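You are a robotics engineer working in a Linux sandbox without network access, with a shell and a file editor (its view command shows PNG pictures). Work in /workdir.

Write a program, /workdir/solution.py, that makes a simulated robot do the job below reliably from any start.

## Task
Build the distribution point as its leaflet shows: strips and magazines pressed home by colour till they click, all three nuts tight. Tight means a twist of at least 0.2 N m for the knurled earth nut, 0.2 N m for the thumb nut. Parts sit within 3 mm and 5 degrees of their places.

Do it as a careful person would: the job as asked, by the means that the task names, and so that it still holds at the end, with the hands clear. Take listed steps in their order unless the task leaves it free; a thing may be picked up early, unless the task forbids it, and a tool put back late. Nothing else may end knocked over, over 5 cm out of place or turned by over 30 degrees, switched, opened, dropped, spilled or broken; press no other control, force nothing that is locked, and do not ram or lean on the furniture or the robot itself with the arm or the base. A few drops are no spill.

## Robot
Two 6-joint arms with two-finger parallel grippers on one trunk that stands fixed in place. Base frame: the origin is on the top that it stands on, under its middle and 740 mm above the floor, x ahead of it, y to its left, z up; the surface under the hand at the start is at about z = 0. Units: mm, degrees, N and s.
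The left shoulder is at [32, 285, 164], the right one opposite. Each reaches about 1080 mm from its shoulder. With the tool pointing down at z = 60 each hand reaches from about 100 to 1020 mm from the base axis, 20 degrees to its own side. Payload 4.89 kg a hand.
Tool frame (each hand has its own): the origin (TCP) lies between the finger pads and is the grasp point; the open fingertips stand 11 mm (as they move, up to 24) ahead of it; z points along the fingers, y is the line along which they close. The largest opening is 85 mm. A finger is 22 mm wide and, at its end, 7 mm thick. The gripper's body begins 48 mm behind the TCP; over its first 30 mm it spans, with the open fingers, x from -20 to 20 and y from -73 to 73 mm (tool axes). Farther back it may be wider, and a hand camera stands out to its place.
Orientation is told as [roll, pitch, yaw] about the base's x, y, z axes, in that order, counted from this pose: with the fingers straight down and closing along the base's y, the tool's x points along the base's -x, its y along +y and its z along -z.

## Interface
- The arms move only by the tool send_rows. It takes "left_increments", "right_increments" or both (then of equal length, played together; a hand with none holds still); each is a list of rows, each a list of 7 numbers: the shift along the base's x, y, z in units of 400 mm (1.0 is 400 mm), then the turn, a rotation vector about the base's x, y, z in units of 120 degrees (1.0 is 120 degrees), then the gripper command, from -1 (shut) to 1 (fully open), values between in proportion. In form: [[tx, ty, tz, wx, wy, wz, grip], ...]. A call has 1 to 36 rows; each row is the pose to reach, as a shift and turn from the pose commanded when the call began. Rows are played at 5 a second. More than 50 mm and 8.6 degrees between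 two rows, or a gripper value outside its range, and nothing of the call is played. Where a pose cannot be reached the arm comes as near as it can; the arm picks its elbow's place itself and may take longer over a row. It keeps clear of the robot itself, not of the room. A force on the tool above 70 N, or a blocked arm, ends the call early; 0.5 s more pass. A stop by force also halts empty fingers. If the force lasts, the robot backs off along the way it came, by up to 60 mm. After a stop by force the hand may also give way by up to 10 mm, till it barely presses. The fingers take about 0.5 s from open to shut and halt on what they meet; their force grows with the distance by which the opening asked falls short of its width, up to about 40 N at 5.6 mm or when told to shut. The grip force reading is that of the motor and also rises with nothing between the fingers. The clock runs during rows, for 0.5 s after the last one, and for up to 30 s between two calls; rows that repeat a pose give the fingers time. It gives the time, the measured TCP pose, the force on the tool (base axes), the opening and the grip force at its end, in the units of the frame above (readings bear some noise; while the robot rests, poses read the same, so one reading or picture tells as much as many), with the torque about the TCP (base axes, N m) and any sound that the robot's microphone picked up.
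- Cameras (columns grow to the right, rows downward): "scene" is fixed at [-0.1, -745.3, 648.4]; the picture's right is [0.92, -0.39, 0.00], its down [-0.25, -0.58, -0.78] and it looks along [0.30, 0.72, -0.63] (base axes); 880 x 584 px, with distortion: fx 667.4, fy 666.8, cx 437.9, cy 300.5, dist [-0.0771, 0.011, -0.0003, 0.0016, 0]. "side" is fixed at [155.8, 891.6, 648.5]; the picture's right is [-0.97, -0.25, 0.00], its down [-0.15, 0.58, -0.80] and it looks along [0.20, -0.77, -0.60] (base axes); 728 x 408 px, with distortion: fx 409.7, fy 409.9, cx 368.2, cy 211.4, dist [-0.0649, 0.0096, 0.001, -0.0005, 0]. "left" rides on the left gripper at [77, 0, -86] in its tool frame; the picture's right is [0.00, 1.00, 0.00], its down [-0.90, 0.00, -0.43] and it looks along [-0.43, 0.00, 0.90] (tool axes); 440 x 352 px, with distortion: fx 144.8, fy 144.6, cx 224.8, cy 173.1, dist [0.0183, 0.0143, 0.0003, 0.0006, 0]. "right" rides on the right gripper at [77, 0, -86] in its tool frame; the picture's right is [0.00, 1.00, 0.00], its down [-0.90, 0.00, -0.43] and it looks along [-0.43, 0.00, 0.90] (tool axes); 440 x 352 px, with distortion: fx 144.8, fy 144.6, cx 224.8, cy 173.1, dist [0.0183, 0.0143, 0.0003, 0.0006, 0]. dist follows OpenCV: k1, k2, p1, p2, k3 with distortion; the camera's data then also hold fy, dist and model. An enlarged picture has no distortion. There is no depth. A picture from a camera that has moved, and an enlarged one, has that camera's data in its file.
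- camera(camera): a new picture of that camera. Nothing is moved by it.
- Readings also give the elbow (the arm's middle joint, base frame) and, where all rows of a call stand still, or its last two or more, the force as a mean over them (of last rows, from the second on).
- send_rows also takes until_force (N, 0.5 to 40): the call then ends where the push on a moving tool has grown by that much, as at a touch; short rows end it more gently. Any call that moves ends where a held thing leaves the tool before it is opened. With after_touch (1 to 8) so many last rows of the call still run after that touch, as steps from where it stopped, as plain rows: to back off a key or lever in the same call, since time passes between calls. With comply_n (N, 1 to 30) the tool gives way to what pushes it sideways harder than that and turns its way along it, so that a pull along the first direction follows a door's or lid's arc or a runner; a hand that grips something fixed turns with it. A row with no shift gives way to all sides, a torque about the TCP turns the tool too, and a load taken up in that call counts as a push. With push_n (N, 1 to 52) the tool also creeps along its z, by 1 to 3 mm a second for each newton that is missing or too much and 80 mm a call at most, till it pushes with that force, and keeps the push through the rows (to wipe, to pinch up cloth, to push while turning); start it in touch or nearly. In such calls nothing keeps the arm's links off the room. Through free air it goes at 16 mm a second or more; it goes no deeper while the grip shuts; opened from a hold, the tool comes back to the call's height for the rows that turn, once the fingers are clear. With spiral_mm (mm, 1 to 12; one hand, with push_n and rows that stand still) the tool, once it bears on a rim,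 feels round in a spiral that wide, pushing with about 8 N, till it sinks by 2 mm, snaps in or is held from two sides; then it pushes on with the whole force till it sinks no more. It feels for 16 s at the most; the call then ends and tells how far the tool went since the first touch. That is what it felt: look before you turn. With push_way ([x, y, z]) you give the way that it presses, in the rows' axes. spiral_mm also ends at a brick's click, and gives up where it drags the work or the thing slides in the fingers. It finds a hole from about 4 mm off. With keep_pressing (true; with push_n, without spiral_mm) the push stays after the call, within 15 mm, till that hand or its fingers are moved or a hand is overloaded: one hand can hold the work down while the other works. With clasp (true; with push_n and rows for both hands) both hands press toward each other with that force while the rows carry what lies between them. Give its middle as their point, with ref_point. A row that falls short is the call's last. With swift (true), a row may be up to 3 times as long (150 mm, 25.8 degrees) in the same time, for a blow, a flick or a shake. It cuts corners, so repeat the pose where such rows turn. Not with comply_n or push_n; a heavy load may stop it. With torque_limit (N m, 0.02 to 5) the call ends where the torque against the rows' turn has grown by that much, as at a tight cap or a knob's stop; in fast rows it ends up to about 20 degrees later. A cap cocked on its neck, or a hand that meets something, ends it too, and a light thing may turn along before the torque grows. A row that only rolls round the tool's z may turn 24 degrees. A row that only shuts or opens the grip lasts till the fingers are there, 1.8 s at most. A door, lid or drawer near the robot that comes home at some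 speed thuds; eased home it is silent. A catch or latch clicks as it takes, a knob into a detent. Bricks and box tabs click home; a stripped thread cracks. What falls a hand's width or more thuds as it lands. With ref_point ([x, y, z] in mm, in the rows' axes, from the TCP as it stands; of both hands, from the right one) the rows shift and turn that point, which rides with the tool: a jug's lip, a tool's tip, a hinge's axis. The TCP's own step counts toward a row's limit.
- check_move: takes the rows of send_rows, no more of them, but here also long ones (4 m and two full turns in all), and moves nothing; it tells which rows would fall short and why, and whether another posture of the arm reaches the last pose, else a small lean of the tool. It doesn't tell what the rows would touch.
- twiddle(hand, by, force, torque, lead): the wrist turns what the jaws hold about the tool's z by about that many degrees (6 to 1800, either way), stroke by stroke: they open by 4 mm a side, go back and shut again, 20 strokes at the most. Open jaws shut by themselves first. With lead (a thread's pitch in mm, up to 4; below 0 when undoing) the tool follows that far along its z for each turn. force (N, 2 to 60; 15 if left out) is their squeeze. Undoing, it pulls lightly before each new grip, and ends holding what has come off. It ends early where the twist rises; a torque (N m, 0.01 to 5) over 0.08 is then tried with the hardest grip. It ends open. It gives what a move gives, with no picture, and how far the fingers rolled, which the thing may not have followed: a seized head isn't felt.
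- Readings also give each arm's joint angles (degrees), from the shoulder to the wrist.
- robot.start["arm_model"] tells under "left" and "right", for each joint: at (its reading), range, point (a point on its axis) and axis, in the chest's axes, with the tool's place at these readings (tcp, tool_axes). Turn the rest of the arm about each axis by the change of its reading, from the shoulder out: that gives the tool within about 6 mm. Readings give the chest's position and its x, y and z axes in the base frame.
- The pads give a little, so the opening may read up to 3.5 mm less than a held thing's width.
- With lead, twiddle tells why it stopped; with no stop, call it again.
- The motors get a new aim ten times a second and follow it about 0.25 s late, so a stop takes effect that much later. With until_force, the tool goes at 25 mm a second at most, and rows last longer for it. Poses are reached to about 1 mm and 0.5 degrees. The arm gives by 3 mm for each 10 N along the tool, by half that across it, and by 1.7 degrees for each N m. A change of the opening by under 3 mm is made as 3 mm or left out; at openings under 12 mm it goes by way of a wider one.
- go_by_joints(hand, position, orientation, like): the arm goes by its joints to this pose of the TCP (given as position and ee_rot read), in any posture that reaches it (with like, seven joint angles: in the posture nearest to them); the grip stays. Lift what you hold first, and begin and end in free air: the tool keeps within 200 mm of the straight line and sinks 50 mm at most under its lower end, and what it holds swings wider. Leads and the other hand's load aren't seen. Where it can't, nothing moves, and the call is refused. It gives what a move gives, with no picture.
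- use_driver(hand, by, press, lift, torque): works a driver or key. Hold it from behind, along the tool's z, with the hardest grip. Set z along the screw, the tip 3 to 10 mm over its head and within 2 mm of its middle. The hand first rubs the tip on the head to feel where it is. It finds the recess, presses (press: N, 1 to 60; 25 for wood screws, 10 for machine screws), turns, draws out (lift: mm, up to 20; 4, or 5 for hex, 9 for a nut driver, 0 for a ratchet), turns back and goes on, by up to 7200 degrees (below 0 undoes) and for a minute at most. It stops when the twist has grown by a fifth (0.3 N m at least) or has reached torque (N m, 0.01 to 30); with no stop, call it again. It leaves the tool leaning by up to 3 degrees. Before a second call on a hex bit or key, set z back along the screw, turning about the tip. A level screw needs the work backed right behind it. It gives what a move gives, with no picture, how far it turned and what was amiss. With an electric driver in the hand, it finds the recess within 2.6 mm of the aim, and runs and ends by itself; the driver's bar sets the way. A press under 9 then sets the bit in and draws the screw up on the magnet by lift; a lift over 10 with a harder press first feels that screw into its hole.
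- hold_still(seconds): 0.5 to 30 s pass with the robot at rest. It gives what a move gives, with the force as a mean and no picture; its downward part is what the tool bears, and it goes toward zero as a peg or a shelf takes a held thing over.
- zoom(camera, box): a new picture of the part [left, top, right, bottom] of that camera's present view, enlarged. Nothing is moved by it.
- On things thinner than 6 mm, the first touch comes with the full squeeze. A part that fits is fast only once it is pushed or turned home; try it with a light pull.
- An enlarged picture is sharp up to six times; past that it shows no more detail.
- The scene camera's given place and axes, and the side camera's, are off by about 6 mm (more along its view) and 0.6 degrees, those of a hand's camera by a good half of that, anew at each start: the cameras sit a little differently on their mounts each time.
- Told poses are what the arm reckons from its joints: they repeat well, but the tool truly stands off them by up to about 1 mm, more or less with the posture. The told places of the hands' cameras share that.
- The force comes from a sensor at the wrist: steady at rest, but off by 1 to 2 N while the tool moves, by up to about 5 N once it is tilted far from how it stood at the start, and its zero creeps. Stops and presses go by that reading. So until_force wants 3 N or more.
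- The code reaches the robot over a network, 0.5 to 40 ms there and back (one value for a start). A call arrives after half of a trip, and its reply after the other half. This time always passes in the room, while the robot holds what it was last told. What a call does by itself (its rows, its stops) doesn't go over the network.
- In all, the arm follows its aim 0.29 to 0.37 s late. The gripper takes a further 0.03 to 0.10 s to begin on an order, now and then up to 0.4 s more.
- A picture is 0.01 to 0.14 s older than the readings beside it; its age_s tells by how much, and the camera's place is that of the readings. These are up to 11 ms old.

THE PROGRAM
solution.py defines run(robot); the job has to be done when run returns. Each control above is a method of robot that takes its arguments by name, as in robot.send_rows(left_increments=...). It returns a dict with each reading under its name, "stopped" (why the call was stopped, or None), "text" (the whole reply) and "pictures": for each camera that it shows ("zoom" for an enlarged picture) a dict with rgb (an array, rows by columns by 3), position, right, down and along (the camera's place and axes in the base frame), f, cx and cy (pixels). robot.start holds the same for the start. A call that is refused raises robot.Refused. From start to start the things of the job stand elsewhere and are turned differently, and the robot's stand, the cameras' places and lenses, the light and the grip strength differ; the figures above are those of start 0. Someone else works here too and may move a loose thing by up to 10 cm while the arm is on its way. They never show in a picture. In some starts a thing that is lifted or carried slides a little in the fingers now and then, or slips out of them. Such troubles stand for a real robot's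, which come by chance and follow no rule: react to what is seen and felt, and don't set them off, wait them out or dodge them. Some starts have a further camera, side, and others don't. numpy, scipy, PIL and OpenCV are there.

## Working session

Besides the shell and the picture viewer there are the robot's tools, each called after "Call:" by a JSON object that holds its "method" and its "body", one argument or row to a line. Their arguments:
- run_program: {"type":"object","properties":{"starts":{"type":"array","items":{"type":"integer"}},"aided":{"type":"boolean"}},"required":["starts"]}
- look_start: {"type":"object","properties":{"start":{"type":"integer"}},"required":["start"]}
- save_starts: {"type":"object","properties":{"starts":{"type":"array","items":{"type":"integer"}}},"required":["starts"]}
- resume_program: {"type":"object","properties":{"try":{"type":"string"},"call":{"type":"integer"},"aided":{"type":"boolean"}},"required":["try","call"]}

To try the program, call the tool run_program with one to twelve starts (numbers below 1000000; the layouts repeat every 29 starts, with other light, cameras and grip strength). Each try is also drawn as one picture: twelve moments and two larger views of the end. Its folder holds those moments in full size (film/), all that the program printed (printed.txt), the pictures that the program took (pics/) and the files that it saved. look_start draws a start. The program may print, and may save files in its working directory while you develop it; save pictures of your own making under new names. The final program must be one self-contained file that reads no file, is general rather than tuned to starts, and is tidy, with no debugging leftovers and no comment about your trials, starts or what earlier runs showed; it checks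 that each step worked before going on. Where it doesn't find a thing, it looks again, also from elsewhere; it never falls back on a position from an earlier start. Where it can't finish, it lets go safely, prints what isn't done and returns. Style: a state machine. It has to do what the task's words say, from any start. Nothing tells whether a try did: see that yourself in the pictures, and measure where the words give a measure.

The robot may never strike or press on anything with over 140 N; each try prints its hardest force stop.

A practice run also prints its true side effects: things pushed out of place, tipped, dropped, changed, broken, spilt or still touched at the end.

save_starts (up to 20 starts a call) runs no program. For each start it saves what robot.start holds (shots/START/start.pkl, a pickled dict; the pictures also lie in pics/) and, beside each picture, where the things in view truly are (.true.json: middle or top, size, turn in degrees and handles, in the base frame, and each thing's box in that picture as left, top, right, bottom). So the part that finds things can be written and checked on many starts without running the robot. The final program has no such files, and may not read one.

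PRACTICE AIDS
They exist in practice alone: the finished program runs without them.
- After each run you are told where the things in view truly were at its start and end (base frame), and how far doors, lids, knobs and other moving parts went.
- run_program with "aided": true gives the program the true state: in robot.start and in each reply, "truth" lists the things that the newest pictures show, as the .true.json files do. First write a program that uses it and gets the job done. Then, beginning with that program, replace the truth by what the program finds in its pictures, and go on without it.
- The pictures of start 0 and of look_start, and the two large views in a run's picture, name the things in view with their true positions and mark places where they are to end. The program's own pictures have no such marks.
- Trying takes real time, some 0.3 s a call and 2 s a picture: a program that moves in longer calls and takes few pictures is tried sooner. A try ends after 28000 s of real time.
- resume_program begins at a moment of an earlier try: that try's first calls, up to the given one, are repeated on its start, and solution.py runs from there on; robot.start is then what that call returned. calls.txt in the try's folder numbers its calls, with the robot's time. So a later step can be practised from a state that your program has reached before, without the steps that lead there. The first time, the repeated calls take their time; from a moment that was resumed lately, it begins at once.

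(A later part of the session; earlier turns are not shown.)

```bash
cd /workdir/dev; cat f_eyes.py; for r in 029_start36 029_start43 030_start102 031_start109 032_start113 032_start118; do stat -c '%n %w %y' ../runs/$r; done
```

```text
# -------------------------------------------------------------------------------------------------- eyes

OVERVIEW = (89, 0, 361, 218)    # of a hand camera's picture: what lies under and ahead of the camera
FINGERS = (135, 150, 315, 294)
CONFIRMED = 0.55                # the score that a close look has to reach
HUB = Solid(cylinders=[(0, 0, 8, 0, 5.3, "~")], rings=[(0, 0, 0, 8), (0, 0, -0.3, 3.3)], spacing=1.0)     # a nut's underside
# How a part may have moved in the fingers (not at all, out along them, freely): the doubt that this has to
# overcome, and the spread, reach and step of the search for it.
SLIDES = [(0.0, (0.5, 0.3, 0.15, 0.15, 0.3, 0.3), (0,) * 6, (0.6,) * 6),
          (0.04, (0.5, 0.3, 8, 0.2, 0.7, 0.3), (0, 0, 18, 0, 0, 0), (1,) * 6),
          (0.09, (8, 0.8, 8, 0.5, 8, 0.5), (15, 0, 15, 0, 12, 0), (1.5, 1, 1.5, 1, 3, 1))]


def pads_solid():
    """The edges that the open fingers show to their camera, in the tool frame."""
    half = FULL_OPENING / 2
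    lines = np.array([((11, half + 6.3, -25.6), (11, half + 6.3, 4)), ((11, half + 1.27, -25.6), (11, half + 1.27, 4)),
                      ((11, half + 2, -26.6), (11, half + 6, -26.6)), ((-11.3, half, -21.6), (-11.3, half, 4)),
                      ((-4, half, 11), (4, half, 11)), ((10, half + 1.5, 8.57), (10, half + 5.5, 8.57))])
    return Solid([(0, 1, 0, 1, -20, -19, "~")], lines=[*lines, *(lines * (1, -1, 1))])


def around(thing, at, margin):
    """The corners of a box that holds the thing with a margin."""
    return apply(at, thing.solid.corners + margin * np.sign(thing.solid.corners - thing.middle))


def rest_trials(thing, ground, rests, reach, doubt=0.0):
    """The searches for a thing that lies on the ground, about along its x, with one of those axes upward."""
    kind, trials = thing.kind, []
    for up in rests:
        swing = (0, 1) if kind is NUT and up[2] else (20, 10) if kind in (NUT, GROMMET) else (6, 3)
        yaws = range(0, 180 if kind is GROMMET else 360, 90 if kind is CASE else 45 if up[0] or kind is GROMMET else 360)
        trials += [(doubt + thing.doubt(up), ground @ turn(Z, yaw) @ thing.resting(up), ground, (30, 30, 0.3, 0.1, 0.1, 30),
                    (reach, reach, 0, 0, 0, swing[0]), (2.5, 2.5, 2.5, 1, 1, swing[1])) for yaw in yaws]
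    return trials


def fallen_trials(part, level, facing):
    """The searches for a part that lies any way up with its middle near the line of sight, which is the z of facing."""
    yaws, rolls, reach, step = (0,), range(0, 360, 30), (15, 7.5, 44, 0, 24, 6), (2.5, 2.5, 11, 1, 12, 6)
    if part.kind is COVER:
        yaws, rolls, reach, step = (0, 90), range(-24, 25, 8), (30, 30, 33, 0, 24, 6), (5, 5, 11, 1, 8, 6)
    elif part.kind is GROMMET:
        yaws, rolls, reach = range(0, 180, 30), range(0, 180, 30), (7.5, 7.5, 44, 0, 24, 0)
    elif part.kind is NUT:
        yaws, reach = range(0, 180, 30), (7.5, 7.5, 44, 0, 0, 0)
    return [(0.0, level @ turn(Z, yaw) @ turn(X, roll) @ pose(at=-part.middle), pose(facing, level[:3, 3]),
             (30, 30, 30, 15, 15, 15), reach, step) for yaw in yaws for roll in rolls]


def best_match(view, thing, solid, trials, tries=1, in_view=0.8):
    """The best (score, pose) of the searches that are given as (doubt, guess, frame, spread, reach, step).

    It counts against a pose if less than that share of the thing is in view, and for it if it explains more edges.
    """
    matches = []
    for doubt, *search in trials:
        at, score = view.search(solid, *search, thing.halo, tries)
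        score -= doubt + 0.3 * max(0.0, in_view - view.likeness(solid, at, thing.halo)[1])
        matches.append((score + 0.12 * math.log(1 + len(view.outline(solid, at, 0)[0])), score, at))
    return max(matches, key=lambda match: match[0])[1:]


def face_of(view, nut, at):
    """The pose of a nut that lies flat: on its head if its hub shows on top, upright if it clearly does not."""
    upright, over = (at, nut.rolled(at, 180))[::1 if at[2, 2] > 0 else -1]
    over, share = view.search(HUB, over, level_frame(nut, at), (5, 5, 0.3, 0.1, 0.1, 0.1), (4.5, 4.5, 0, 0, 0, 0), (1.5,) * 6)
    return over if share > 0.92 else upright if share < 0.6 else at


class Eyes:
    """Finds and measures things with the hand cameras."""

    def __init__(self, robot, room):
        self.robot, self.room = robot, room

    def look(self, arm, box):
        picture = self.robot.zoom(camera=arm.side, box=[int(edge) for edge in box])["pictures"]["zoom"]
        arm.align(picture)
        view = View(picture, arm.mount)
        other = self.room.other(arm)
        view.blank_out(np.vstack([TRUNK, other.body(other.at, other.opening), *arm.links(arm.stance(arm.at))[:2]]))
        return view

    def look_at(self, arm, points):
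        """A view that is enlarged as far as it can be with the points in it."""
        local = apply(inv(arm.at @ CAMERA @ arm.mount), points)
        slopes = np.clip(local[:, :2] / np.maximum(local[:, 2:], 10), -2, 2)
        square, (k1, k2) = (slopes ** 2).sum(1, keepdims=True), arm.lens.get("dist", (0, 0))[:2]
        pixels = slopes * (1 + k1 * square + k2 * square ** 2) * arm.lens["f"] + (arm.lens["cx"], arm.lens["cy"])
        size = np.array(arm.lens["rgb"].shape[1::-1])
        low, high = np.clip(pixels.min(0), 0, size), np.clip(pixels.max(0), 0, size)
        span = size * np.clip(((high - low + 6) / size).max(), 1 / 6, 1)
        corner = np.clip((low + high - span) / 2, 0, size - span)
        return self.look(arm, (*corner, *(corner + span)))

    def screen(self, view, target, at):
        """Tells the view what may stand before the target: the hands and the other things."""
        def extent(solid, where):
            pixels = view.project(apply(where, solid.corners))
            return pixels.min(0), pixels.max(0)

        arms, case = self.room.arms, self.room.case
        things = [*self.room.placed(), *((arm.part, arm.at @ arm.hold) for arm in arms if arm.part)]
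        solids = [(thing.solid if thing.kind is COVER and target is case else thing.block, where) for thing, where in things
                  if thing is not target and not (thing.done and target is case)]
        solids += [(hand_solid(round(arm.opening)), arm.at) for arm in arms if np.linalg.norm(arm.at[:3, 3] - view.eye) < 300]
        (low, high), margin = extent(target.solid, at), 20 * view.scale(at[:3, 3])
        view.screens = [(solid, where) for solid, where in solids
                        if (extent(solid, where)[0] < high + margin).all() and (extent(solid, where)[1] > low - margin).all()]

    def calibrate(self, arm):
        """Finds how the camera truly sits on the hand, from the open fingers in its picture."""
        view = self.look(arm, FINGERS)
        told = arm.at @ CAMERA
        pads, share = view.search(pads_solid(), arm.at, told, (4, 4, 6, 0.4, 0.4, 0.4), (7, 7, 12, 0, 0, 0), (1.5, 1, 1.5, 1, 1, 1))
        if share > CONFIRMED:
            arm.mount, arm.calibrated = inv(told) @ arm.at @ inv(pads) @ view.pose, True

    # finding

    def scan(self, arm, missing):
        """Maps the bare table under the camera, and looks there for the things that are not surely found."""
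        room = self.room
        view = self.look(arm, OVERVIEW)
        view.blank_out(moved(hand_balls(round(arm.opening)), arm.at) + (0, 0, 0, 5))
        wood, covered = view.plan("wood", room.cells)
        room.note_bare(cv2.morphologyEx(((wood > 0.5) & covered).astype(np.uint8), cv2.MORPH_OPEN, np.ones((2, 2))))
        for patch, shade in sorted({(thing.kind.patch, thing.colour) for thing in room.sought()}, reverse=True):
            for _, x, y, yaw in view.notice(shade, patch, 5):
                wanted = any((thing.kind.patch, thing.colour) == (patch, shade) for thing in room.sought())
                if wanted and room.may_hold(patch, x, y):
                    self.identify(arm, shade, patch, on_table(x, y, yaw))
        if missing.last_place is not None and missing.kind is not CASE:
            for _, x, y, yaw in view.notice(missing.colour, missing.kind.patch, 8):
                if missing.score < SURE and math.dist((x, y), missing.last_place) < STRAY:
                    self.rummage(arm, missing, on_table(x, y, yaw) @ shift(z=missing.kind.patch[2]))

    def look_at_patch(self, arm, patch, frame, margin):
        box = lattice((-1, 1), (-1, 1), (0, 1)).reshape(-1, 3) * (patch[0] / 2 + margin, patch[1] / 2 + margin, 2 * patch[2])
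        return self.look_at(arm, apply(frame, box))

    def identify(self, arm, shade, patch, frame):
        """Takes a closer look at a patch on the table, and notes the thing of its shade that matches it best."""
        reach = 20 if patch == CASE.patch else 10
        view = self.look_at_patch(arm, patch, frame, reach)
        view.screens = [(hand_solid(round(arm.opening)), arm.at)]
        things = sorted((thing for thing in self.room.things if thing.colour == shade), key=lambda thing: thing.last_place is not None)
        sightings = []
        for thing in {thing.kind: thing for thing in things}.values():
            rests = thing.kind.rests if thing.kind.snaps or thing.last_place is not None else thing.kind.rests[:1]
            sightings.append((*best_match(view, thing, thing.sketch, rest_trials(thing, frame, rests, reach)), thing))
        score, at, thing = max(sightings, key=lambda sighting: sighting[0])
        if score > LIKELY:
            self.room.note_sighting(thing, at, score)

    def rummage(self, arm, part, frame):
        """Takes a closer look at a patch, for a part that may have fallen on or against other things."""
        view = self.look_at_patch(arm, part.kind.patch, frame, 35 if part.kind is COVER else 15)
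        back = unit(view.eye - frame[:3, 3])
        level = pose(at=back * (50 - frame[2, 3]) / back[2]) @ frame
        across = unit(np.cross(back, frame[:3, 0]))
        facing = np.c_[np.cross(across, back), across, back]
        self.screen(view, part, level @ pose(at=-part.middle))
        score, at = best_match(view, part, part.sketch, fallen_trials(part, level, facing))
        if score < 0.4 or self.room.shows_twin(part, view.eye, apply(at, part.middle)):
            return
        score, at = best_match(view, part, part.sketch, self.landed_trials(part, at, view.eye, facing), 2)
        if score > max(LIKELY - 0.08, part.score):
            part.pose, part.score = at, score

    def landed_trials(self, part, at, eye, facing):
        """The finer searches for a fallen part that is seen about there, as it may lie on what is under it."""
        if part.kind is COVER:
            return [(0.07, at, pose(facing, apply(at, part.middle)), (30, 30, 30, 15, 15, 15), (12, 12, 12, 8, 8, 3), (3, 3, 6, 4, 4, 3))]
        trials, swing = [], 8 if part.kind in (NUT, GROMMET) else 2
        for roll in (0, 15, -15, 90, 180, 270):
            guess = self.room.landed(part, part.rolled(at, roll), eye)
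            trials.append((0.07, guess, pose(facing, apply(guess, part.middle)), (10, 10, part.size[0] / 50, 10, 10, 10),
                           (3, 3, 0, 0, 8, swing), (1.5, 1.5, 1, 1, 8, swing)))
            if roll % 90 == 0 and apply(inv(self.room.ground(part, guess)) @ guess, part.rim[:, :3])[:, 2].min() < 8:
                trials.append((0.0, self.room.settled(part, guess), level_frame(part, guess), (10, 10, 0.3, 0.1, 0.1, 10),
                               (4.5, 4.5, 0, 0, 0, swing), (1.5, 1.5, 1, 1, 1, swing)))
        return trials

    # measuring

    def measure(self, view, thing, guess, frame, spread, reach, step):
        """The thing's pose near the guess, or None if the view doesn't show it there."""
        self.screen(view, thing, guess)
        at, score = view.search(thing.solid, guess, frame, spread, reach, step, thing.halo)
        return at if score > CONFIRMED else None

    def measure_lying(self, arm, thing, reach, faces=False):
        """Measures a thing where it should lie; it is lost if it isn't there.

        With faces, a thing that matches poorly or has been disturbed is tried on its other faces too.
        """
        room, view = self.room, self.look_at(arm, around(thing, thing.pose, reach))
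        self.screen(view, thing, thing.pose)
        if view.likeness(thing.solid, thing.pose, thing.halo)[1] < 0.3:
            return
        flat = room.lies_flat(thing)
        swing = 0 if thing.kind is NUT and abs(thing.pose[2, 2]) > 0.9 else min(12.0, math.degrees(reach / thing.size[0]))
        spread = (10, 10, min(0.5, thing.size[0] / 200), 0.2, 0.2, max(swing, 0.01)) if flat else (10, 10, 6, 5, 5, 5)
        trials = [(thing.doubt(thing.pose[2]) * faces, room.settled(thing, thing.pose) if flat else thing.pose, level_frame(thing, thing.pose),
                   spread, (reach, reach, 0 if flat else reach / 2, 0, 0, swing), (1.5, 1.5, 3, 1, 1, max(swing / 3, 0.1)))]
        score, at = best_match(view, thing, thing.solid, trials, 3, 0.3)
        disturbed = thing.last_place is not None
        if faces and (score < SURE or disturbed):
            trials += rest_trials(thing, room.ground(thing, thing.pose), thing.kind.rests, reach, 0.05 if disturbed else 0.12)
            score, at = best_match(view, thing, thing.solid, trials, 3, 0.3)
        if score < CONFIRMED:
            thing.lose(thing.pose)
            raise Trouble(f"the {thing.name} is not where it was")
        room.note_pose(thing, face_of(view, thing, at) if faces and thing.kind is NUT and abs(at[2, 2]) > 0.95 else at, 1.0)

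    def look_into_fingers(self, arm):
        view = self.look_at(arm, around(arm.part, arm.at @ arm.hold, 10))
        self.screen(view, arm.part, arm.at @ arm.hold)
        return view

    def learn_hold(self, arm):
        """Notes how the part looks that has just been gripped, to tell later whether it has slid."""
        view, part = self.look_into_fingers(arm), arm.part
        at = view.fit(part.solid, arm.at @ arm.hold, arm.at, (1.5, 0.4, min(1.0, part.size[0] / 150), 0.3, 0.3, 0.3))[0]
        arm.hold, arm.looks = inv(arm.at) @ at, view.trace(part.solid, at)

    def measure_hold(self, arm):
        """Measures how the part sits in the fingers; a larger change has to fit the picture clearly better."""
        view = self.look_into_fingers(arm)
        guess, options = arm.at @ arm.hold, []
        for doubt, spread, reach, step in SLIDES:
            at, share = view.search(arm.looks, guess, arm.at, spread, reach, step)
            options.append((share - doubt, at))
            if share > 0.9 - doubt:
                break
        score, at = max(options, key=lambda option: option[0])
        if score < 0.42:
            at = self.measure(view, arm.part, guess, arm.at @ shift(z=12), (12, 0.8, 12, 0.5, 20, 0.5), (16, 0, 20, 0, 60, 0), (2, 2, 2, 1, 4, 1))
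            if at is None:
                raise Trouble("it is not seen in the fingers")
            arm.looks = view.trace(arm.part.solid, at)
        arm.hold = inv(arm.at) @ at

    def measure_offered(self, arm):
        """The pose of the part that the other hand holds out to this one."""
        giver = self.room.other(arm)
        part, guess = giver.part, giver.at @ giver.hold
        view = self.look_at(arm, around(part, guess, 8))
        at = self.measure(view, part, guess, guess @ pose(at=part.middle), (3, 3, 3, 1, 1, 1), (4.5, 4.5, 4.5, 0, 0, 0), (1.5,) * 6)
        if at is None:
            raise Trouble("it is not seen in the other hand")
        return at

    def measure_seat(self, arm):
        """Measures the case from close by, round the seat of the held part."""
        case = self.room.case
        seat = case.pose @ arm.part.seat
        view = self.look_at(arm, np.vstack([around(arm.part, arm.at @ arm.hold, 3), around(arm.part, seat, 14)]))
        self.screen(view, case, case.pose)
        at, share = view.fit(case.solid, self.room.settled(case, case.pose), seat, (1, 1, 0.5, 0.1, 0.1, 0.3))
        if share < 0.4:
            raise Trouble("its seat is not where it was")
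        case.pose = at

    def measure_seated(self, arm, part):
        """The pose of a part that should sit at its seat, or None; any other has to fit the picture clearly better."""
        seat = self.room.case.pose @ part.seat
        view, frame, half = self.look_at(arm, around(part, seat, 12)), level_frame(part, seat), part.kind.entry / 2
        self.screen(view, part, seat)
        loose = (0.5, 0.5, 5, 0.1, 0.1, 0.1) if part.kind is NUT else (1, 1, 5, 1, part.size[0] / 40, 2)
        trials = [(0.0, seat, frame, (0.5, 0.5, 0.3, 0.2, 0.2, 0.2), (0,) * 6, (1,) * 6),
                  (0.06, shift(z=half + 1.5) @ seat, frame, loose, (1.5, 1.5, half, 0, 0, 0), (1.5,) * 6)]
        score, at = best_match(view, part, part.solid, trials, 3, 0.3)
        if at[2, 3] < seat[2, 3] - 2:       # it cannot lie under its seat
            score, at = best_match(view, part, part.solid, trials[:1], 3, 0.3)
        return at if score > CONFIRMED - (0.15 if part.tight else 0.06) else None
../runs/029_start36 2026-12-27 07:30:39.805349430 +0000 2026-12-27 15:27:39.518556561 +0000
../runs/029_start43 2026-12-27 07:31:08.161350626 +0000 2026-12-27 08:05:42.913438135 +0000
../runs/030_start102 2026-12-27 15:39:47.054587248 +0000 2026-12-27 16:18:28.102685145 +0000
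../runs/031_start109 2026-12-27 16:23:46.726698584 +0000 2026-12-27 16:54:16.890775778 +0000
../runs/032_start113 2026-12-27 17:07:19.082808769 +0000 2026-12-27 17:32:08.338871584 +0000
../runs/032_start118 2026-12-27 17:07:19.170808773 +0000 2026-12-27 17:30:56.982868574 +0000
```

```bash
cd /workdir/runs/032_start115; wc -l calls.txt; awk 'NR>=365 && NR<=450' calls.txt | cut -c1-330; ls pics | tail -30
```

```text
555 calls.txt
365 565.4 s zoom
366 565.7 s check_move
367 567.1 s send_rows
368 570.7 s send_rows
369 570.7 s zoom
370 571.9 s send_rows
371 572.9 s send_rows
372 572.9 s zoom
373 574.6 s send_rows
374 574.6 s zoom
375 575.3 s check_move
376 577.3 s send_rows
377 578.3 s hold_still
378 578.4 s check_move
379 583.0 s send_rows
380 583.0 s check_move
381 585.2 s send_rows
382 585.2 s zoom
383 585.5 s zoom
384 586.1 s zoom
385 586.6 s zoom
386 587.2 s zoom
387 587.4 s zoom
388 587.9 s check_move
389 590.1 s send_rows
390 590.1 s zoom
391 591.3 s check_move
392 592.7 s send_rows
393 596.3 s send_rows
394 596.3 s zoom
395 597.5 s send_rows
396 599.1 s send_rows
397 599.1 s zoom
398 600.8 s send_rows
399 600.8 s zoom
400 601.9 s check_move
401 608.1 s send_rows
402 608.1 s zoom
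403 608.4 s check_move
404 611.8 s send_rows
405 611.8 s zoom
406 613.0 s hold_still
407 616.2 s send_rows
408 617.6 s send_rows
409 617.9 s check_move
410 620.9 s send_rows
411 620.9 s check_move
412 622.5 s send_rows
413 622.5 s zoom
414 622.8 s check_move
415 626.4 s send_rows
416 626.4 s zoom
417 627.6 s hold_still
418 630.8 s send_rows
419 632.2 s send_rows
420 632.5 s check_move
421 635.7 s send_rows
422 635.7 s check_move
423 636.9 s send_rows
424 636.9 s zoom
425 637.2 s check_move
426 642.6 s send_rows
427 644.8 s send_rows
428 644.8 s zoom
429 646.0 s hold_still
430 649.2 s send_rows
431 650.2 s send_rows
432 651.2 s hold_still
433 652.4 s send_rows
434 653.2 s send_rows
435 654.2 s hold_still
436 655.4 s send_rows
437 656.2 s send_rows
438 657.2 s hold_still
439 658.4 s send_rows
440 659.2 s send_rows
441 660.2 s hold_still
442 661.4 s send_rows
443 662.2 s send_rows
444 663.2 s hold_still
445 664.4 s send_rows
446 665.2 s send_rows
447 666.2 s hold_still
448 667.4 s send_rows
449 668.2 s send_rows
450 669.2 s hold_still
418_zoom.json
418_zoom.png
419_zoom.json
419_zoom.png
420_zoom.json
420_zoom.png
421_zoom.json
421_zoom.png
422_zoom.json
422_zoom.png
425_zoom.json
425_zoom.png
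430_zoom.json
430_zoom.png
433_zoom.json
433_zoom.png
435_zoom.json
435_zoom.png
438_zoom.json
438_zoom.png
441_zoom.json
441_zoom.png
449_zoom.json
449_zoom.png
452_zoom.json
452_zoom.png
461_zoom.json
461_zoom.png
465_zoom.json
465_zoom.png
```

```bash
cd /workdir/dev; cat e_room.py
```

```text
# -------------------------------------------------------------------------------------------------- room

TABLE_X, TABLE_Y = np.arange(-100, 760, 5.0), np.arange(-1400, 1000, 5.0)
BACK_LEAN = math.radians(25)    # leaflets that stand at the back lean away at least this far
BACK_TOP = 270.0
WALL = 668.0                    # the arms stay before this x, behind which a wall may stand
APART = 18.0                    # the least distance between the two arms
AMPLE = 12.0                    # so much room to spare is as good as any
HOVER = 70.0                    # how far before a grip the hand stops to look
GAUGE = 14.0                    # how far over the case's first touch a part is lined up
STROKE = 180.0                  # how far the wrist rolls in one stroke on a nut
STRAY = 250.0                   # how far a part may be from where it was lost
LIKELY, SURE = 0.66, 0.8        # scores of a thing that is seen from afar
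HOOKS = [(0, 73), *itertools.product((-84, 84), (-73, -30, 30, 73)), (-45, -73), (45, -73)]     # free spots by the case's walls
PARKS = [np.array([azimuth, 330.0, 520.0, 90.0, 90.0, 0.0]) for azimuth in (35, 80, 5, 120, 155, 20, 55)]


class Way(typing.NamedTuple):
    """A way to pick a part up: by which arm, with which of its grips, and how far the fingers open for it."""
    arm: Arm
    number: int
    grip: np.ndarray
    opening: float
    merit: float = 0.0


class Room:
    """What is known of the table and the things on it, and how the arms can move among them."""

    def __init__(self, robot):
        self.arms = Arm(robot, "right"), Arm(robot, "left")
        self.case, self.parts = Thing("case", CASE, "grey"), make_parts()
        self.things = [self.case, *self.parts]
        self.parked = {arm: [arm.body(arm.tool_pose(park), 50) for park in PARKS] for arm in self.arms}
        self.cells = lattice(TABLE_X, TABLE_Y, [0.0])[:, :, 0]
        self.bare = np.zeros(self.cells.shape[:2], np.uint8)    # the table is known to be clear of anything else
        self.foot = np.full(len(TABLE_Y), 450.0)                # where that ends at the back, for each y
        self.bumps = []                                         # (arm, tool) where a move was blocked
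        self.barred = []                                        # (arm, tool) that the robot refused for the present part

    def other(self, arm):
        return self.arms[arm is self.arms[0]]

    def placed(self):
        """The things that lie on the table or sit in the case, with their poses."""
        if self.case.pose is not None:
            yield from ((part, self.case.pose @ part.seat) for part in self.parts if part.seated)
        yield from ((thing, thing.pose) for thing in self.things if thing.pose is not None)

    def ground(self, thing, at):
        """A level frame under the thing's middle: on the table, or on the floor of the case if it is in there."""
        frame, case = level_frame(thing, at), self.case
        inside = thing is not case and case.pose is not None and (np.abs(inv(case.pose) @ frame)[:2, 3] < case.size[:2] / 2).all()
        return shift(z=FLOOR * inside - frame[2, 3]) @ frame

    def settled(self, thing, at):
        """The nearest pose in which the thing lies flat on the ground."""
        up = nearest_axis(at[2, :3])
        return thing.aligned(at, up, Z, self.ground(thing, at)[:3, 3] + Z * abs(up @ thing.size) / 2)

    def lies_flat(self, thing):
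        return np.less(gap(thing.pose, self.settled(thing, thing.pose)), (4, 5)).all()

    def footprint(self, thing, at, margin):
        """A map of the table's cells that lie within the margin of the thing."""
        corners = (apply(at, thing.solid.corners)[:, 1::-1] - (TABLE_Y[0], TABLE_X[0])) / 5
        hull = cv2.convexHull(corners.round().astype(np.int32))
        cells = cv2.fillConvexPoly(np.zeros_like(self.bare), hull, 1)
        return cv2.polylines(cells, [hull], True, 1, 1 + round(margin / 2.5))

    def note_bare(self, cells):
        self.bare |= cells
        blocked = cv2.dilate(self.bare, np.ones((24, 1)), anchor=(0, 0)) == 0
        blocked[TABLE_X < 450], blocked[-1] = False, True
        self.foot = TABLE_X[blocked.argmax(0)]

    def sought(self):
        """The loose things whose places are not surely known."""
        held = [arm.part for arm in self.arms]
        return [thing for thing in self.things if not thing.seated and thing not in held and thing.score < SURE]

    def doubt_round(self, place):
        """The loose parts round a place where one was lost may have been moved by it."""
        for part in self.parts:
            if part.pose is not None and math.dist(part.pose[:2, 3], place) < STRAY:
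                part.score = min(part.score, LIKELY)

    def may_hold(self, patch, x, y):
        """Whether a thing of this patch may lie there: on the table, and not where one as large is sure to be."""
        near = np.linalg.norm(self.cells[..., :2] - (x, y), axis=2) < patch[0] / 2 + 30
        claims = [thing.block.distance(apply(inv(at), [(x, y, 5)]))[0] < 4 for thing, at in self.placed()
                  if thing.kind.patch >= patch and thing.score >= SURE]
        return self.bare[near].mean() > 0.15 and not any(claims)

    def shows_twin(self, part, eye, point):
        """Whether the line of sight through the point meets a fitted part that could be taken for this one."""
        twins = [(thing, inv(at)) for thing, at in self.placed() if thing.seated and thing.colour == part.colour == "black"]
        return any(thing.block.first_hit(apply(back, [eye]), apply(back, [2 * point - eye]), 2.0)[0][0] >= 0 for thing, back in twins)

    def landed(self, part, at, eye):
        """The pose after the part has come along the line of sight from the eye, till the table or a thing bears it."""
        way = unit(apply(at, part.middle) - eye)
        for distance in range(-70, 120, 2):
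            rim = moved(part.rim, pose(at=way * distance) @ at)
            if min(rim[:, 2].min(), self.from_things(rim, part)) < -3:      # a thing that it only grazes does not
                break
        return pose(at=way * (distance - 4)) @ at

    def note_sighting(self, like, at, score):
        """Takes it that a thing like this one lies there, unless a better or larger one is known to, or a leaflet."""
        area = self.footprint(like, at, 0)
        if score < SURE and (area & (self.cells[..., 0] > self.foot + 60)).any():
            return
        rivals = [thing for thing in self.things if thing.pose is not None
                  and (self.footprint(thing, thing.pose, 0) & area).sum() > 0.5 * min(area.sum(), thing.size[0] * thing.size[1] / 25)]
        if any((thing.kind.patch, thing.score) > (like.kind.patch, score) for thing in rivals):
            return
        for thing in rivals:
            thing.pose, thing.score = None, 0.0
        twins = [thing for thing in self.sought() if (thing.kind, thing.colour) == (like.kind, like.colour) and thing.score < score]
        if twins:
            self.note_pose(min(twins, key=lambda twin: twin.score), at, score)

    def note_pose(self, thing, at, score):
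        thing.pose, thing.score = at, score
        if score >= SURE:
            self.note_bare(self.footprint(thing, at, 15))

    # room to spare

    def from_back(self, balls):
        """How far the balls are from the wall and from what stands before it."""
        x, y, z, radius = balls[balls[:, 0] + balls[:, 3] > self.foot.min() - 40].T[:, :, None]
        ahead = np.maximum((self.foot[::2] - x) * math.cos(BACK_LEAN) + z * math.sin(BACK_LEAN), z - BACK_TOP)
        distance = np.minimum(np.hypot(np.maximum(ahead, 0), np.maximum(np.abs(y - TABLE_Y[::2]) - 5, 0)), WALL - x)
        return (distance - radius).min(initial=99.0)

    def from_things(self, balls, but):
        nearest = 99.0
        balls = balls[balls[:, 2] - balls[:, 3] < 150]
        for thing, at in self.placed():
            if thing is not but and len(balls):
                local = apply(inv(at), balls[:, :3])
                near = (np.abs(local - thing.middle) - thing.size / 2).max(1) - balls[:, 3] < 30
                if near.any():
                    nearest = min(nearest, (thing.block.distance(local[near]) - balls[near, 3]).min())
        return nearest

    def spare(self, arm, tool, opening, part=None, hold=None, other=None, careful=False):
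        """The room to spare at a pose, up to AMPLE; below 0 the arm cannot be there.

        The part rides in the hand if its hold is given, and other holds the balls of the other arm.
        A careful move may bring the fingers close to things and the part into touch with them.
        """
        stance = arm.stance(tool)
        if arm.slack(stance) < 0:
            return arm.slack(stance) - 50
        inner, fore, wrist = arm.links(stance)
        hand = moved(hand_balls(round(opening)), tool)
        load = moved(part.hull, tool @ hold) if part and hold is not None else hand[:0]
        outer = np.vstack([hand, load, wrist])
        low = np.vstack([hand, wrist]) if careful else outer
        things = min(self.from_things(low, part), 99 if careful else (low[:, 2] - low[:, 3]).min())
        if len(load) and not careful and self.case.pose is not None:
            things = min(things, part.block.distance(apply(inv(tool @ hold) @ self.case.pose, POST_TIPS)).min())
        gaps = [AMPLE, 2 * arm.slack(stance), 4 * (things - 0.5) if careful else things - 8,
                self.from_back(np.vstack([outer, fore])) - 6, ball_gap(np.vstack([outer, fore, inner]), TRUNK) - 10,
                ball_gap(wrist, inner) - 30, ball_gap(np.vstack([hand, load]), inner) - 19,
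                ball_gap(np.vstack([hand[hand[:, 3] > 0], load]), fore) - 17]
        for poses, within in ((self.bumps, (45, 20)), (self.barred, (25, 10))):
            gaps += [-1.5 for whose, where in poses if whose is arm and np.less(gap(tool, where), within).all()]
        if other is not None:
            gaps.append(ball_gap(np.vstack([outer, fore, inner]), other) - APART)
        return min(gaps)

    def park_rooms(self, arm, tools, part, hold):
        """For each of the other arm's parks, the room that it leaves this one to take the part to those poses."""
        balls = np.vstack([arm.body(tool, 40, part, hold) for tool in tools])
        return [min(AMPLE, ball_gap(balls, body) - APART) for body in self.parked[self.other(arm)]]

    def spare_for(self, arm, poses, part):
        """The least room for a careful step through (tool, opening, hold) poses, with the other arm parked."""
        least = AMPLE
        for tool, opening, hold in poses:
            least = min(least, self.spare(arm, tool, opening, part, hold, careful=True))
            if least < 0:
                return least
        return min(least, max(self.park_rooms(arm, [poses[0][0], poses[-1][0]], part, poses[0][2])))

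    # routes

    @staticmethod
    def routes(start, end, short, tries):
        """Lists of stances that lead from one stance to another: the plain ones, then so many tries at others."""
        if short:
            yield [start, end]
        for height in (250, 330, 430, 560, 0):
            first, last = (np.r_[s[:2], max(s[2], height), s[3:]] for s in (start, end))
            yield [start, first, last, end]
            for reach in (0.92 * min(start[1], end[1]), 330, 240, 450):
                near, far = (np.r_[s[0], reach, s[2:]] for s in (first, last))
                yield [start, first, (near + far) / 2, last, end]
                yield [start, first, near, far, last, end]
                yield [start, near, far, last, end]
                yield [start, first, near, far, end]
                yield [start, near, far, end]
        dice = np.random.default_rng(0)
        for _ in range(tries):
            first, last = (s + dice.normal(0, (15, 110, 0, 10, 10, 25)) + (0, 0, dice.uniform(0, 250), 0, 0, 0)
                           for s in (start, end))
            yield [start, first, last, end]

    def free_paths(self, arm, goal, opening, balls, tries):
        """The routes to the goal, as poses, that keep clear of things and of the other arm's balls."""
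        def spare(tool, other=balls):
            return self.spare(arm, tool, opening, arm.part, arm.hold, other)

        least = min(0.0, spare(arm.at), spare(goal, None)) - 2
        if spare(goal) < least:
            return
        for stances in self.routes(arm.stance(arm.at), arm.stance(goal), gap(arm.at, goal)[0] < 110, tries):
            if all(spare(arm.tool_pose(stance)) >= least for stance in stances[1:-1]):
                path = [arm.tool_pose(stance) for stance in arm.sweep(stances)]
                if all(spare(tool) >= least for tool in path[::-1]):
                    yield path

    def travel(self, arm, goal, opening=None):
        """Takes the tool to the goal through free air, with the other arm where it stands."""
        other = self.other(arm)
        balls = other.body(other.at, other.opening, other.part, other.hold)
        for count, path in enumerate(itertools.islice(self.free_paths(arm, goal, max(arm.opening, opening or 0), balls, 150), 8)):
            refused = arm.refusal(path)
            if refused is None:
                return self.follow(arm, path, opening)
            self.barred.append((arm, refused if count < 7 else goal))
        raise Trouble(f"no free way was found for the {arm.side} arm")

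    def require(self, arm, tools):
        """Makes sure that the robot will take the arm on to these poses, which are near it."""
        refused = arm.refusal(tools)
        if refused is not None:
            self.barred.append((arm, refused))
            raise Trouble(f"the {arm.side} arm would come too near the robot")

    def follow(self, arm, path, opening):
        """Plays a route; where something blocks it, the arm goes back a little and keeps away from there."""
        try:
            arm.follow(path, opening)
        except Bump:
            reached = int(np.argmin([np.dot(gap(arm.at, tool), (1, 6)) for tool in path]))
            self.bumps.append((arm, path[min(reached + 1, len(path) - 1)]))
            arm.slide(path[max(reached - 2, 0)])
            raise

    def make_way(self, arm, tools):
        """Parks the other arm clear of these poses and, if it can be, of a plain route to the last of them."""
        other, rooms = self.other(arm), self.park_rooms(arm, tools, arm.part, arm.hold)
        parks = [other.tool_pose(park) for park in PARKS]
        there = [gap(park, other.at)[0] < 20 for park in parks]
        order = sorted(range(len(PARKS)), key=lambda k: -rooms[k] - 8 * (there[k] and rooms[k] > 4))
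        roomy = [k for k in order if rooms[k] >= 0] or order[:1]
        passable = (k for k in roomy if any(self.free_paths(arm, tools[-1], arm.opening, self.parked[other][k], 0)))
        for k in itertools.chain(passable, roomy):
            with contextlib.suppress(Trouble):
                return None if there[k] else self.travel(other, parks[k])
        self.travel(arm, arm.tool_pose(PARKS[0]))
        self.travel(other, parks[order[0]])

    def vantages(self, spot, height, wanted_yaw):
        """(arm, tool) for the poses from which a camera looks straight down on the spot, the best first."""
        options = []
        for arm, yaw in itertools.product(self.arms, range(0, 360, 45)):
            tool = on_table(*spot, yaw) @ shift(CAMERA[0, 3], 0, height) @ TOOL_DOWN
            room = self.spare(arm, tool, FULL_OPENING, arm.part, arm.hold)
            if room >= 0:
                sight = chain((*spot, 0), (*spot, height), 0, 12)
                room = min(room, max(self.park_rooms(arm, [tool], arm.part, arm.hold)),
                           ball_gap(sight, arm.links(arm.stance(tool))[0]) / 4 + 2)
                cost = abs(wrap(yaw - wanted_yaw)) / 30 + arm.stance(tool)[1] / 150 + 6 * bool(arm.part)
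                options.append((room - cost, arm, tool))
        return [option[1:] for option in sorted(options, key=lambda option: -option[0])]

    # grips

    def hover_over(self, arm, tool, part, hold):
        """A pose near the tool's in which the part hangs higher than the case, wherever that stands, and its room."""
        outward = unit((tool[:3, 3] - arm.column * arm.mirror) * (1, 1, 0))
        hovers = [pose(at=outward * aside + Z * (POST_TOP + 22 - part.seat[2, 3])) @ tool
                  for aside in ((0,) if part.kind is COVER else (0, -45, 45))]
        rooms = []
        for hover in hovers:
            rooms.append(self.spare_for(arm, [(step, part.kind.width, hold) for step in (hover, tool)], part))
            if rooms[0] >= 4:
                break
        return hovers[np.argmax(rooms)], max(rooms)

    def seat_options(self, arm, part, hold):
        """(merit, yaw) for the ways round in which the arm can fit the part with this hold, the best first."""
        if self.case.pose is None:
            return []
        options = []
        for yaw in range(0, 360, 30 if part.kind is NUT else 180):
            tool = self.case.pose @ part.seat @ turn(Z, yaw) @ inv(hold)
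            poses = fitting_poses(part, tool, hold)
            rolls = [arm.stance(p[0])[5] for p in poses]
            room = self.spare_for(arm, poses, part) if np.abs(np.diff(rolls)).max() < 90 else -1
            if room >= 0:
                room = min(room, self.hover_over(arm, tool, part, hold)[1])
            if room >= 0:
                options.append((room - abs(rolls[0] - arm.stance(arm.at)[5]) / 90, yaw))
        return sorted(options, reverse=True)

    def is_roomy(self, part):
        """Whether an arm has room to fit the part without leaning far."""
        holds = [inv(part.grip(Z, lean=lean)) for lean in ((0,) if part.kind is NUT else (0, 30, -30))]
        return any(merit > 2 for hold in holds for arm in self.arms for merit, _ in self.seat_options(arm, part, hold))

    def best_pick(self, part, at, busy, setbacks, least=-math.inf):
        """The best way to pick the part up from that pose, or None if none has the least merit.

        busy is the arm that last worked; setbacks are counted by arm and by way.
        """
        up, options = nearest_axis(at[2, :3]), []
        for arm, (number, (cost, grip)), extra in itertools.product(self.arms, enumerate(part.grips(tuple(up))), (16, 9, 5.5)):
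            cost += (16 / extra) ** 2 - 1 + (arm is not busy) + 12 * setbacks[arm, number] + 3 * setbacks[arm]
            options.append((cost, Way(arm, number, grip, min(part.width(inv(grip)) + extra, FULL_OPENING))))
        best, seats = None, {}
        for cost, way in sorted(options, key=lambda option: option[0]):
            if least > AMPLE - cost - 2:
                break
            arm, tool, hold, back = way.arm, at @ way.grip, part.squared(inv(way.grip)), shift(z=-HOVER / 2)
            poses = [(tool, way.opening, None), (tool @ back, way.opening, None),
                     (shift(z=lift_of(part)) @ tool, part.width(hold), hold), (tool @ back @ back, way.opening, None)]
            room = self.spare_for(arm, poses, part)
            if room < 0:
                continue
            if up[2] > 0:
                if way[:2] not in seats:
                    seats[way[:2]] = self.seat_options(arm, part, hold)
                cost += 3 - min(3, seats[way[:2]][0][0]) if seats[way[:2]] else DETOUR
            sight = chain((tool @ CAMERA)[:3, 3], apply(at, part.middle), 0, 20)
            cost += 6 * (self.from_things(sight, part) < 0)
            cost += abs(arm.stance(tool)[5] - arm.stance(arm.at)[5]) / 120 + arm.stance(tool)[1] / 300
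            if room - cost > least:
                best, least = way._replace(merit=room - cost), room - cost
        return best

    def touches(self, thing, way):
        """Poses from which shut fingers can draw the thing that way: on a part's top, or behind the case's wall."""
        frame = level_frame(thing, thing.pose)
        offsets = [(0, 0), (0, 5), (0, -5), (thing.size[0] / 4, 0), (-thing.size[0] / 4, 0)]
        if thing is self.case:
            offsets = sorted(HOOKS, key=lambda hook: -unit(frame[:3, :2] @ hook) @ way)[:3]
        for offset in offsets:
            above, below = apply(inv(thing.pose) @ frame, [[(*offset, 50)], [(*offset, -50)]])
            top = 50 - 100 * np.nan_to_num(thing.block.first_hit(above, below)[1][0], posinf=0.5)
            yield from (frame @ shift(*offset, top + fingertip(0)) @ turn(Z, spin) @ TOOL_DOWN for spin in range(0, 360, 45))

    def drags(self, thing, distances):
        """(arm, tool, way) for the free ways to draw the thing along, the shortest first."""
        at = thing.pose
        for distance, yaw in itertools.product(distances, range(0, 360, 30)):
            way = turn(Z, heading(at) + yaw)[:3, 0] * distance
            steps = [pose(at=way * share) for share in np.linspace(0, 1, distance // 10 + 1)]
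            gaps = [self.from_things(moved(thing.rim, step @ at), thing) for step in steps]
            if min(gaps) > min(gaps[0], 2) - 1 and self.bare[self.footprint(thing, steps[-1] @ at, 15) > 0].mean() > 0.9:
                free = ((arm, tool, way) for tool in self.touches(thing, way) for arm in self.arms
                        if self.spare_for(arm, [(step @ tool, 0, None) for step in (*steps, shift(z=HOVER))], thing) > 2
                        and (thing is not self.case or self.spare(arm, shift(z=3) @ tool, 0, careful=True) > 2))
                yield from itertools.islice(free, 1)

    def best_shift(self):
        """The shortest of the ways to draw the case along that make most of its empty seats roomy, if any helps."""
        def roomy(way):
            self.case.pose = pose(at=way) @ start
            return sum(self.is_roomy(part) for part in self.parts if not part.done)

        start, drags = self.case.pose, [(None, None, 0 * Z), *self.drags(self.case, (30, 45))]
        best = max(drags, key=lambda drag: roomy(0.85 * drag[2]))
        self.case.pose = start
        return best if best[0] else None

    def best_drag(self, part, tries):
        """A way to draw the part along, if possible one that soon lets it be gripped; each further try takes another."""
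        useful, others = [], []
        for arm, tool, way in self.drags(part, (40, 70, 100)):
            if self.best_pick(part, pose(at=0.7 * way) @ part.pose, arm, collections.Counter(), -AMPLE):
                useful.append((arm, tool, way))
            else:
                others.insert(0, (arm, tool, way))
            if len(useful) > tries:
                break
        options = useful or others
        return options[tries % len(options)] if options else None

    def meetings(self, giver):
        """(merit, giver's tool, taker's grip) for ways to pass the giver's part on a quarter turn nearer to upright."""
        taker, part, hold = self.other(giver), giver.part, giver.hold
        held_at = inv(hold)[0, 3]
        along = held_at - math.copysign(HAND_GAP, held_at)
        side = nearest_axis(-hold[2, :3] * (0, 1, 1))
        across = -giver.mirror[1] * Y
        options = []
        for top, yaw, tilt, swing, x, y, z in itertools.product([(0, 1, 0), (0, -1, 0)] if side[2] else [(0, 0, 1)], (0, 180),
                                                                (45, 30, 60), (0, 25, -25), (330, 260), (0, -120, 120), (250, 330)):
            cost = abs(tilt - 45) / 10 + abs(swing) / 15 + (x != 330) + abs(y) / 100 + (z != 250)
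            options.append((cost, top, yaw, tilt, swing, x, y, z))
        found = []
        for cost, top, yaw, tilt, swing, x, y, z in sorted(options):
            sine, cosine = math.sin(math.radians(tilt)), math.cos(math.radians(tilt))
            new_side, new_top = Z * cosine - across * sine, Z * sine + across * cosine
            turned = np.c_[new_side, new_top, np.cross(new_side, new_top)] @ np.array([side, top, np.cross(side, top)])
            at = on_table(x, y, swing) @ pose(turned, z * Z)
            given, grip = at @ inv(hold), part.grip(top, yaw, along)
            taken, back = at @ grip, shift(z=-HOVER)
            giving, taking = part.width(hold) + 18, part.width(inv(grip)) + 20
            apart = ball_gap(giver.body(given, giving), taker.body(taken, taking))
            room = min(self.spare(giver, given, giving, part, hold), self.spare(giver, given @ back, giving), 4 * apart,
                       self.spare(taker, taken, taking, part, inv(grip)), self.spare(taker, taken @ back, taking))
            if room >= 0:
                cost += abs(taker.stance(taken)[5]) / 120 + 5 * (top[2] and not self.seat_options(taker, part, inv(grip)))
                found.append((room - cost, given, grip))
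            if len(found) == 6:
                break
        return sorted(found, key=lambda option: -option[0])

    def free_spots(self, arm, tries):
        """Poses in which the arm can set its part down with room round it; each further try begins elsewhere."""
        part, hold = arm.part, arm.hold
        taken = np.bitwise_or.reduce([0 * self.bare, *(self.footprint(thing, at, 10) for thing, at in self.placed())])
        free = self.bare & ~taken & (self.cells[..., 0] > 120) & (self.cells[..., 0] < self.foot - 30)
        spots = self.cells[::8, ::8][free[::8, ::8] > 0]
        wanted, opening = (330, (0, -150, 150)[tries % 3], 0), min(part.width(hold) + 12, FULL_OPENING)
        for x, y, _ in sorted(spots, key=lambda spot: np.linalg.norm(spot - wanted)):
            for yaw in np.roll((0, 180, 90, 270, 45, 225, 135, 315), tries):
                at = on_table(x, y, yaw) @ part.resting(part.rest_in(hold))
                tool = at @ inv(hold)
                poses = [(tool, opening, hold), (tool @ shift(z=-HOVER), opening, None), (shift(z=lift_of(part)) @ tool, opening, hold)]
                if free[self.footprint(part, at, 20) > 0].all() and self.spare_for(arm, poses, part) > 3:
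                    yield at

    def best_spot(self, arm, tries):
        """A free spot for the arm's part, if possible one from which it can well be picked up for its next step."""
        best, least = None, AMPLE - DETOUR
        for count, at in enumerate(self.free_spots(arm, tries)):
            way = self.best_pick(arm.part, at, arm, collections.Counter(), least)
            if way or best is None:
                best, least = at, way.merit + 2 if way else least
            if least > -5 or count > (20 if at[2, 2] > 0.5 or least > AMPLE - DETOUR else 200):
                break
        if best is None:
            raise Trouble("no free spot was found for it")
        return best


def level_frame(thing, at):
    """An upright frame at the thing's middle, with x along its length."""
    return pose(turn(Z, heading(at))[:3, :3], apply(at, thing.middle))


def fitting_poses(part, tool, hold):
    """(tool, opening, hold) for the poses that the hand goes through as it fits a part with the tool there."""
    strokes = [(tool @ turn(Z, roll), 38, None) for roll in np.linspace(-10, STROKE + 3, 7) if part.kind is NUT]
    return [(shift(z=z) @ tool, part.kind.width, hold) for z in (part.kind.entry + GAUGE, 0)] + strokes


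def lift_of(part):
    """How far a part is raised straight up before it is carried."""
    return 25.0 if part.kind is COVER else HOVER
```

```bash
cd /workdir/dev; tail -12 ../runs/032_start115/calls.txt; ls ../runs/032_start115/pics | tail -60 | grep json | tr '\n' ' '; cat ../runs/032_start115/pics/465_zoom.json; cat x_common.py | head -60; cat build.py
```

```text
544 767.1 s send_rows
545 768.1 s send_rows
546 768.2 s check_move
547 773.4 s send_rows
548 773.4 s check_move
549 778.4 s send_rows
550 779.4 s send_rows
551 782.4 s send_rows
552 783.2 s send_rows
553 783.2 s check_move
554 791.0 s send_rows
555 793.4 s send_rows
366_zoom.json 368_zoom.json 370_zoom.json 375_zoom.json 380_zoom.json 381_zoom.json 385_zoom.json 386_zoom.json 393_zoom.json 394_zoom.json 400_zoom.json 404_zoom.json 407_zoom.json 409_zoom.json 417_zoom.json 418_zoom.json 419_zoom.json 420_zoom.json 421_zoom.json 422_zoom.json 425_zoom.json 430_zoom.json 433_zoom.json 435_zoom.json 438_zoom.json 441_zoom.json 449_zoom.json 452_zoom.json 461_zoom.json 465_zoom.json {"position": [317.9, 132.4, 382.0], "right": [0.0045, -0.7088, 0.7054], "down": [-0.9073, 0.2937, 0.301], "along": [-0.4204, -0.6413, -0.6418], "f": 424.9, "cx": 216.7, "cy": 239.4, "age_s": 0.041}
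import pickle, time
def down(x,y,z,yaw): return shift(x,y,z)@turn(Z,yaw)@TOOL_DOWN
def rep(A,tag,r=None,t0=None):
    r=A.reply if r is None else r
    txt=r['text']
    extra=[l for l in txt.split('\n') if not l.startswith(('left_','right_','chest','time_s'))]
    print(tag,'t',r['time_s'],'p',A.measured[:3,3].round(1),'rot',r[A.side+'_ee_rot'],'F',A.force,'M',A.moment,'w',A.opening,r[A.side+'_finger_force'],'|',' / '.join(extra),flush=True)
def snap(A,name,box=(170,130,280,218)):
    p=A.robot.zoom(camera=A.side,box=list(box))['pictures']['zoom']
    cv2.imwrite(name+'.png',p['rgb'][:,:,::-1]); pickle.dump(p,open(name+'.pkl','wb'))
def setup(robot,start=0):
    now=robot.start
    robot.start=pickle.load(open(f'/workdir/shots/{start}/start.pkl','rb'))
    L,R=Arm(robot,'left'),Arm(robot,'right')
    for A in (L,R):
        if A.side+'_position' in now: A.read(now); A.at=A.measured
    return L,R
def over(A,x,y,z,yaw,hi=150,opening=None):
    p=A.at.copy(); 
    if p[2,3]<hi-1: p[2,3]=hi; A.slide(p)
    A.slide(down(x,y,max(hi,z),yaw),opening,step=45)
    if z<hi: A.slide(down(x,y,z,yaw))
def pick(A,x,y,z,yaw,opening):
    over(A,x,y,z,yaw,opening=opening); rep(A,'at pick'); A.set_fingers(0); rep(A,'shut')
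def resume(robot):
    L,R=setup(robot)
    R.read(robot.hold_still(seconds=0.5)); R.at=R.measured; L.read(R.reply); L.at=L.measured
    for A in (L,R): A.grip=-1 if A.reply[A.side+'_finger_force']>10 else 2*A.opening/85.3-1
    return L,R
def press(A,tag,x,y,z0,z1,yaw,forces=(10,20,30,40)):
    A.send([down(x,y,z,yaw) for z in np.linspace(z0,z1,6)],until_force=5); rep(A,tag+' touch'); snap(A,tag+'_touch',(150,110,300,230))
    for f in forces:
        A.send([A.at]*4,push_n=f); rep(A,tag+' push %d'%f)
    snap(A,tag+'_pushed',(150,110,300,230))
def grab(A,x,y,z,yaw,opening):
    for k in range(3):
        pick(A,x,y,z,yaw,opening)
        snap(A,'grab%d_%d'%(x,k))
        for dz in (5,15,40,100):
            A.send([down(x,y,z+dz,yaw)]*2 if dz<50 else A.line(down(x,y,z+dz,yaw))); rep(A,'lift %d'%dz)
            if A.reply['stopped']: break
        else: return
class Logged:
    def __init__(s,robot): s._r=robot; s.start=robot.start; s.Refused=robot.Refused; s._f=open('log.txt','w'); s._n=0
    def __getattr__(s,name):
        def call(**kw):
            t=time.time(); r=getattr(s._r,name)(**kw); s._n+=1
            args={k:(f"{len(v)} rows, last {np.round(np.array(v[-1])*([400]*3+[120]*3+[1]),2).tolist()}" if k.endswith('increments') else v) for k,v in kw.items()}
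            side='left' if ('left_increments' in kw or kw.get('hand')=='left') else 'right'
            other='right' if side=='left' else 'left'
            lines=[l for l in r['text'].split('\n') if not l.startswith(('chest',other+'_',side+'_elbow',side+' joints allow'))]
            s._f.write(f"#{s._n} {name} {args} real {time.time()-t:.1f}\n    "+'; '.join(lines).replace(side+'_','')[:900]+'\n'); s._f.flush()
            return r
        return call
import sys,glob,os
os.chdir('/workdir/dev')
files=sorted(glob.glob('[a-h]_*.py'))
src=''.join(open(f).read() for f in files)
open('lib.py','w').write(src)
if len(sys.argv)>1:
    extra=''.join(open(f).read() for f in sys.argv[1:] if f!='final')
    open('../solution.py','w').write(src+extra)
```

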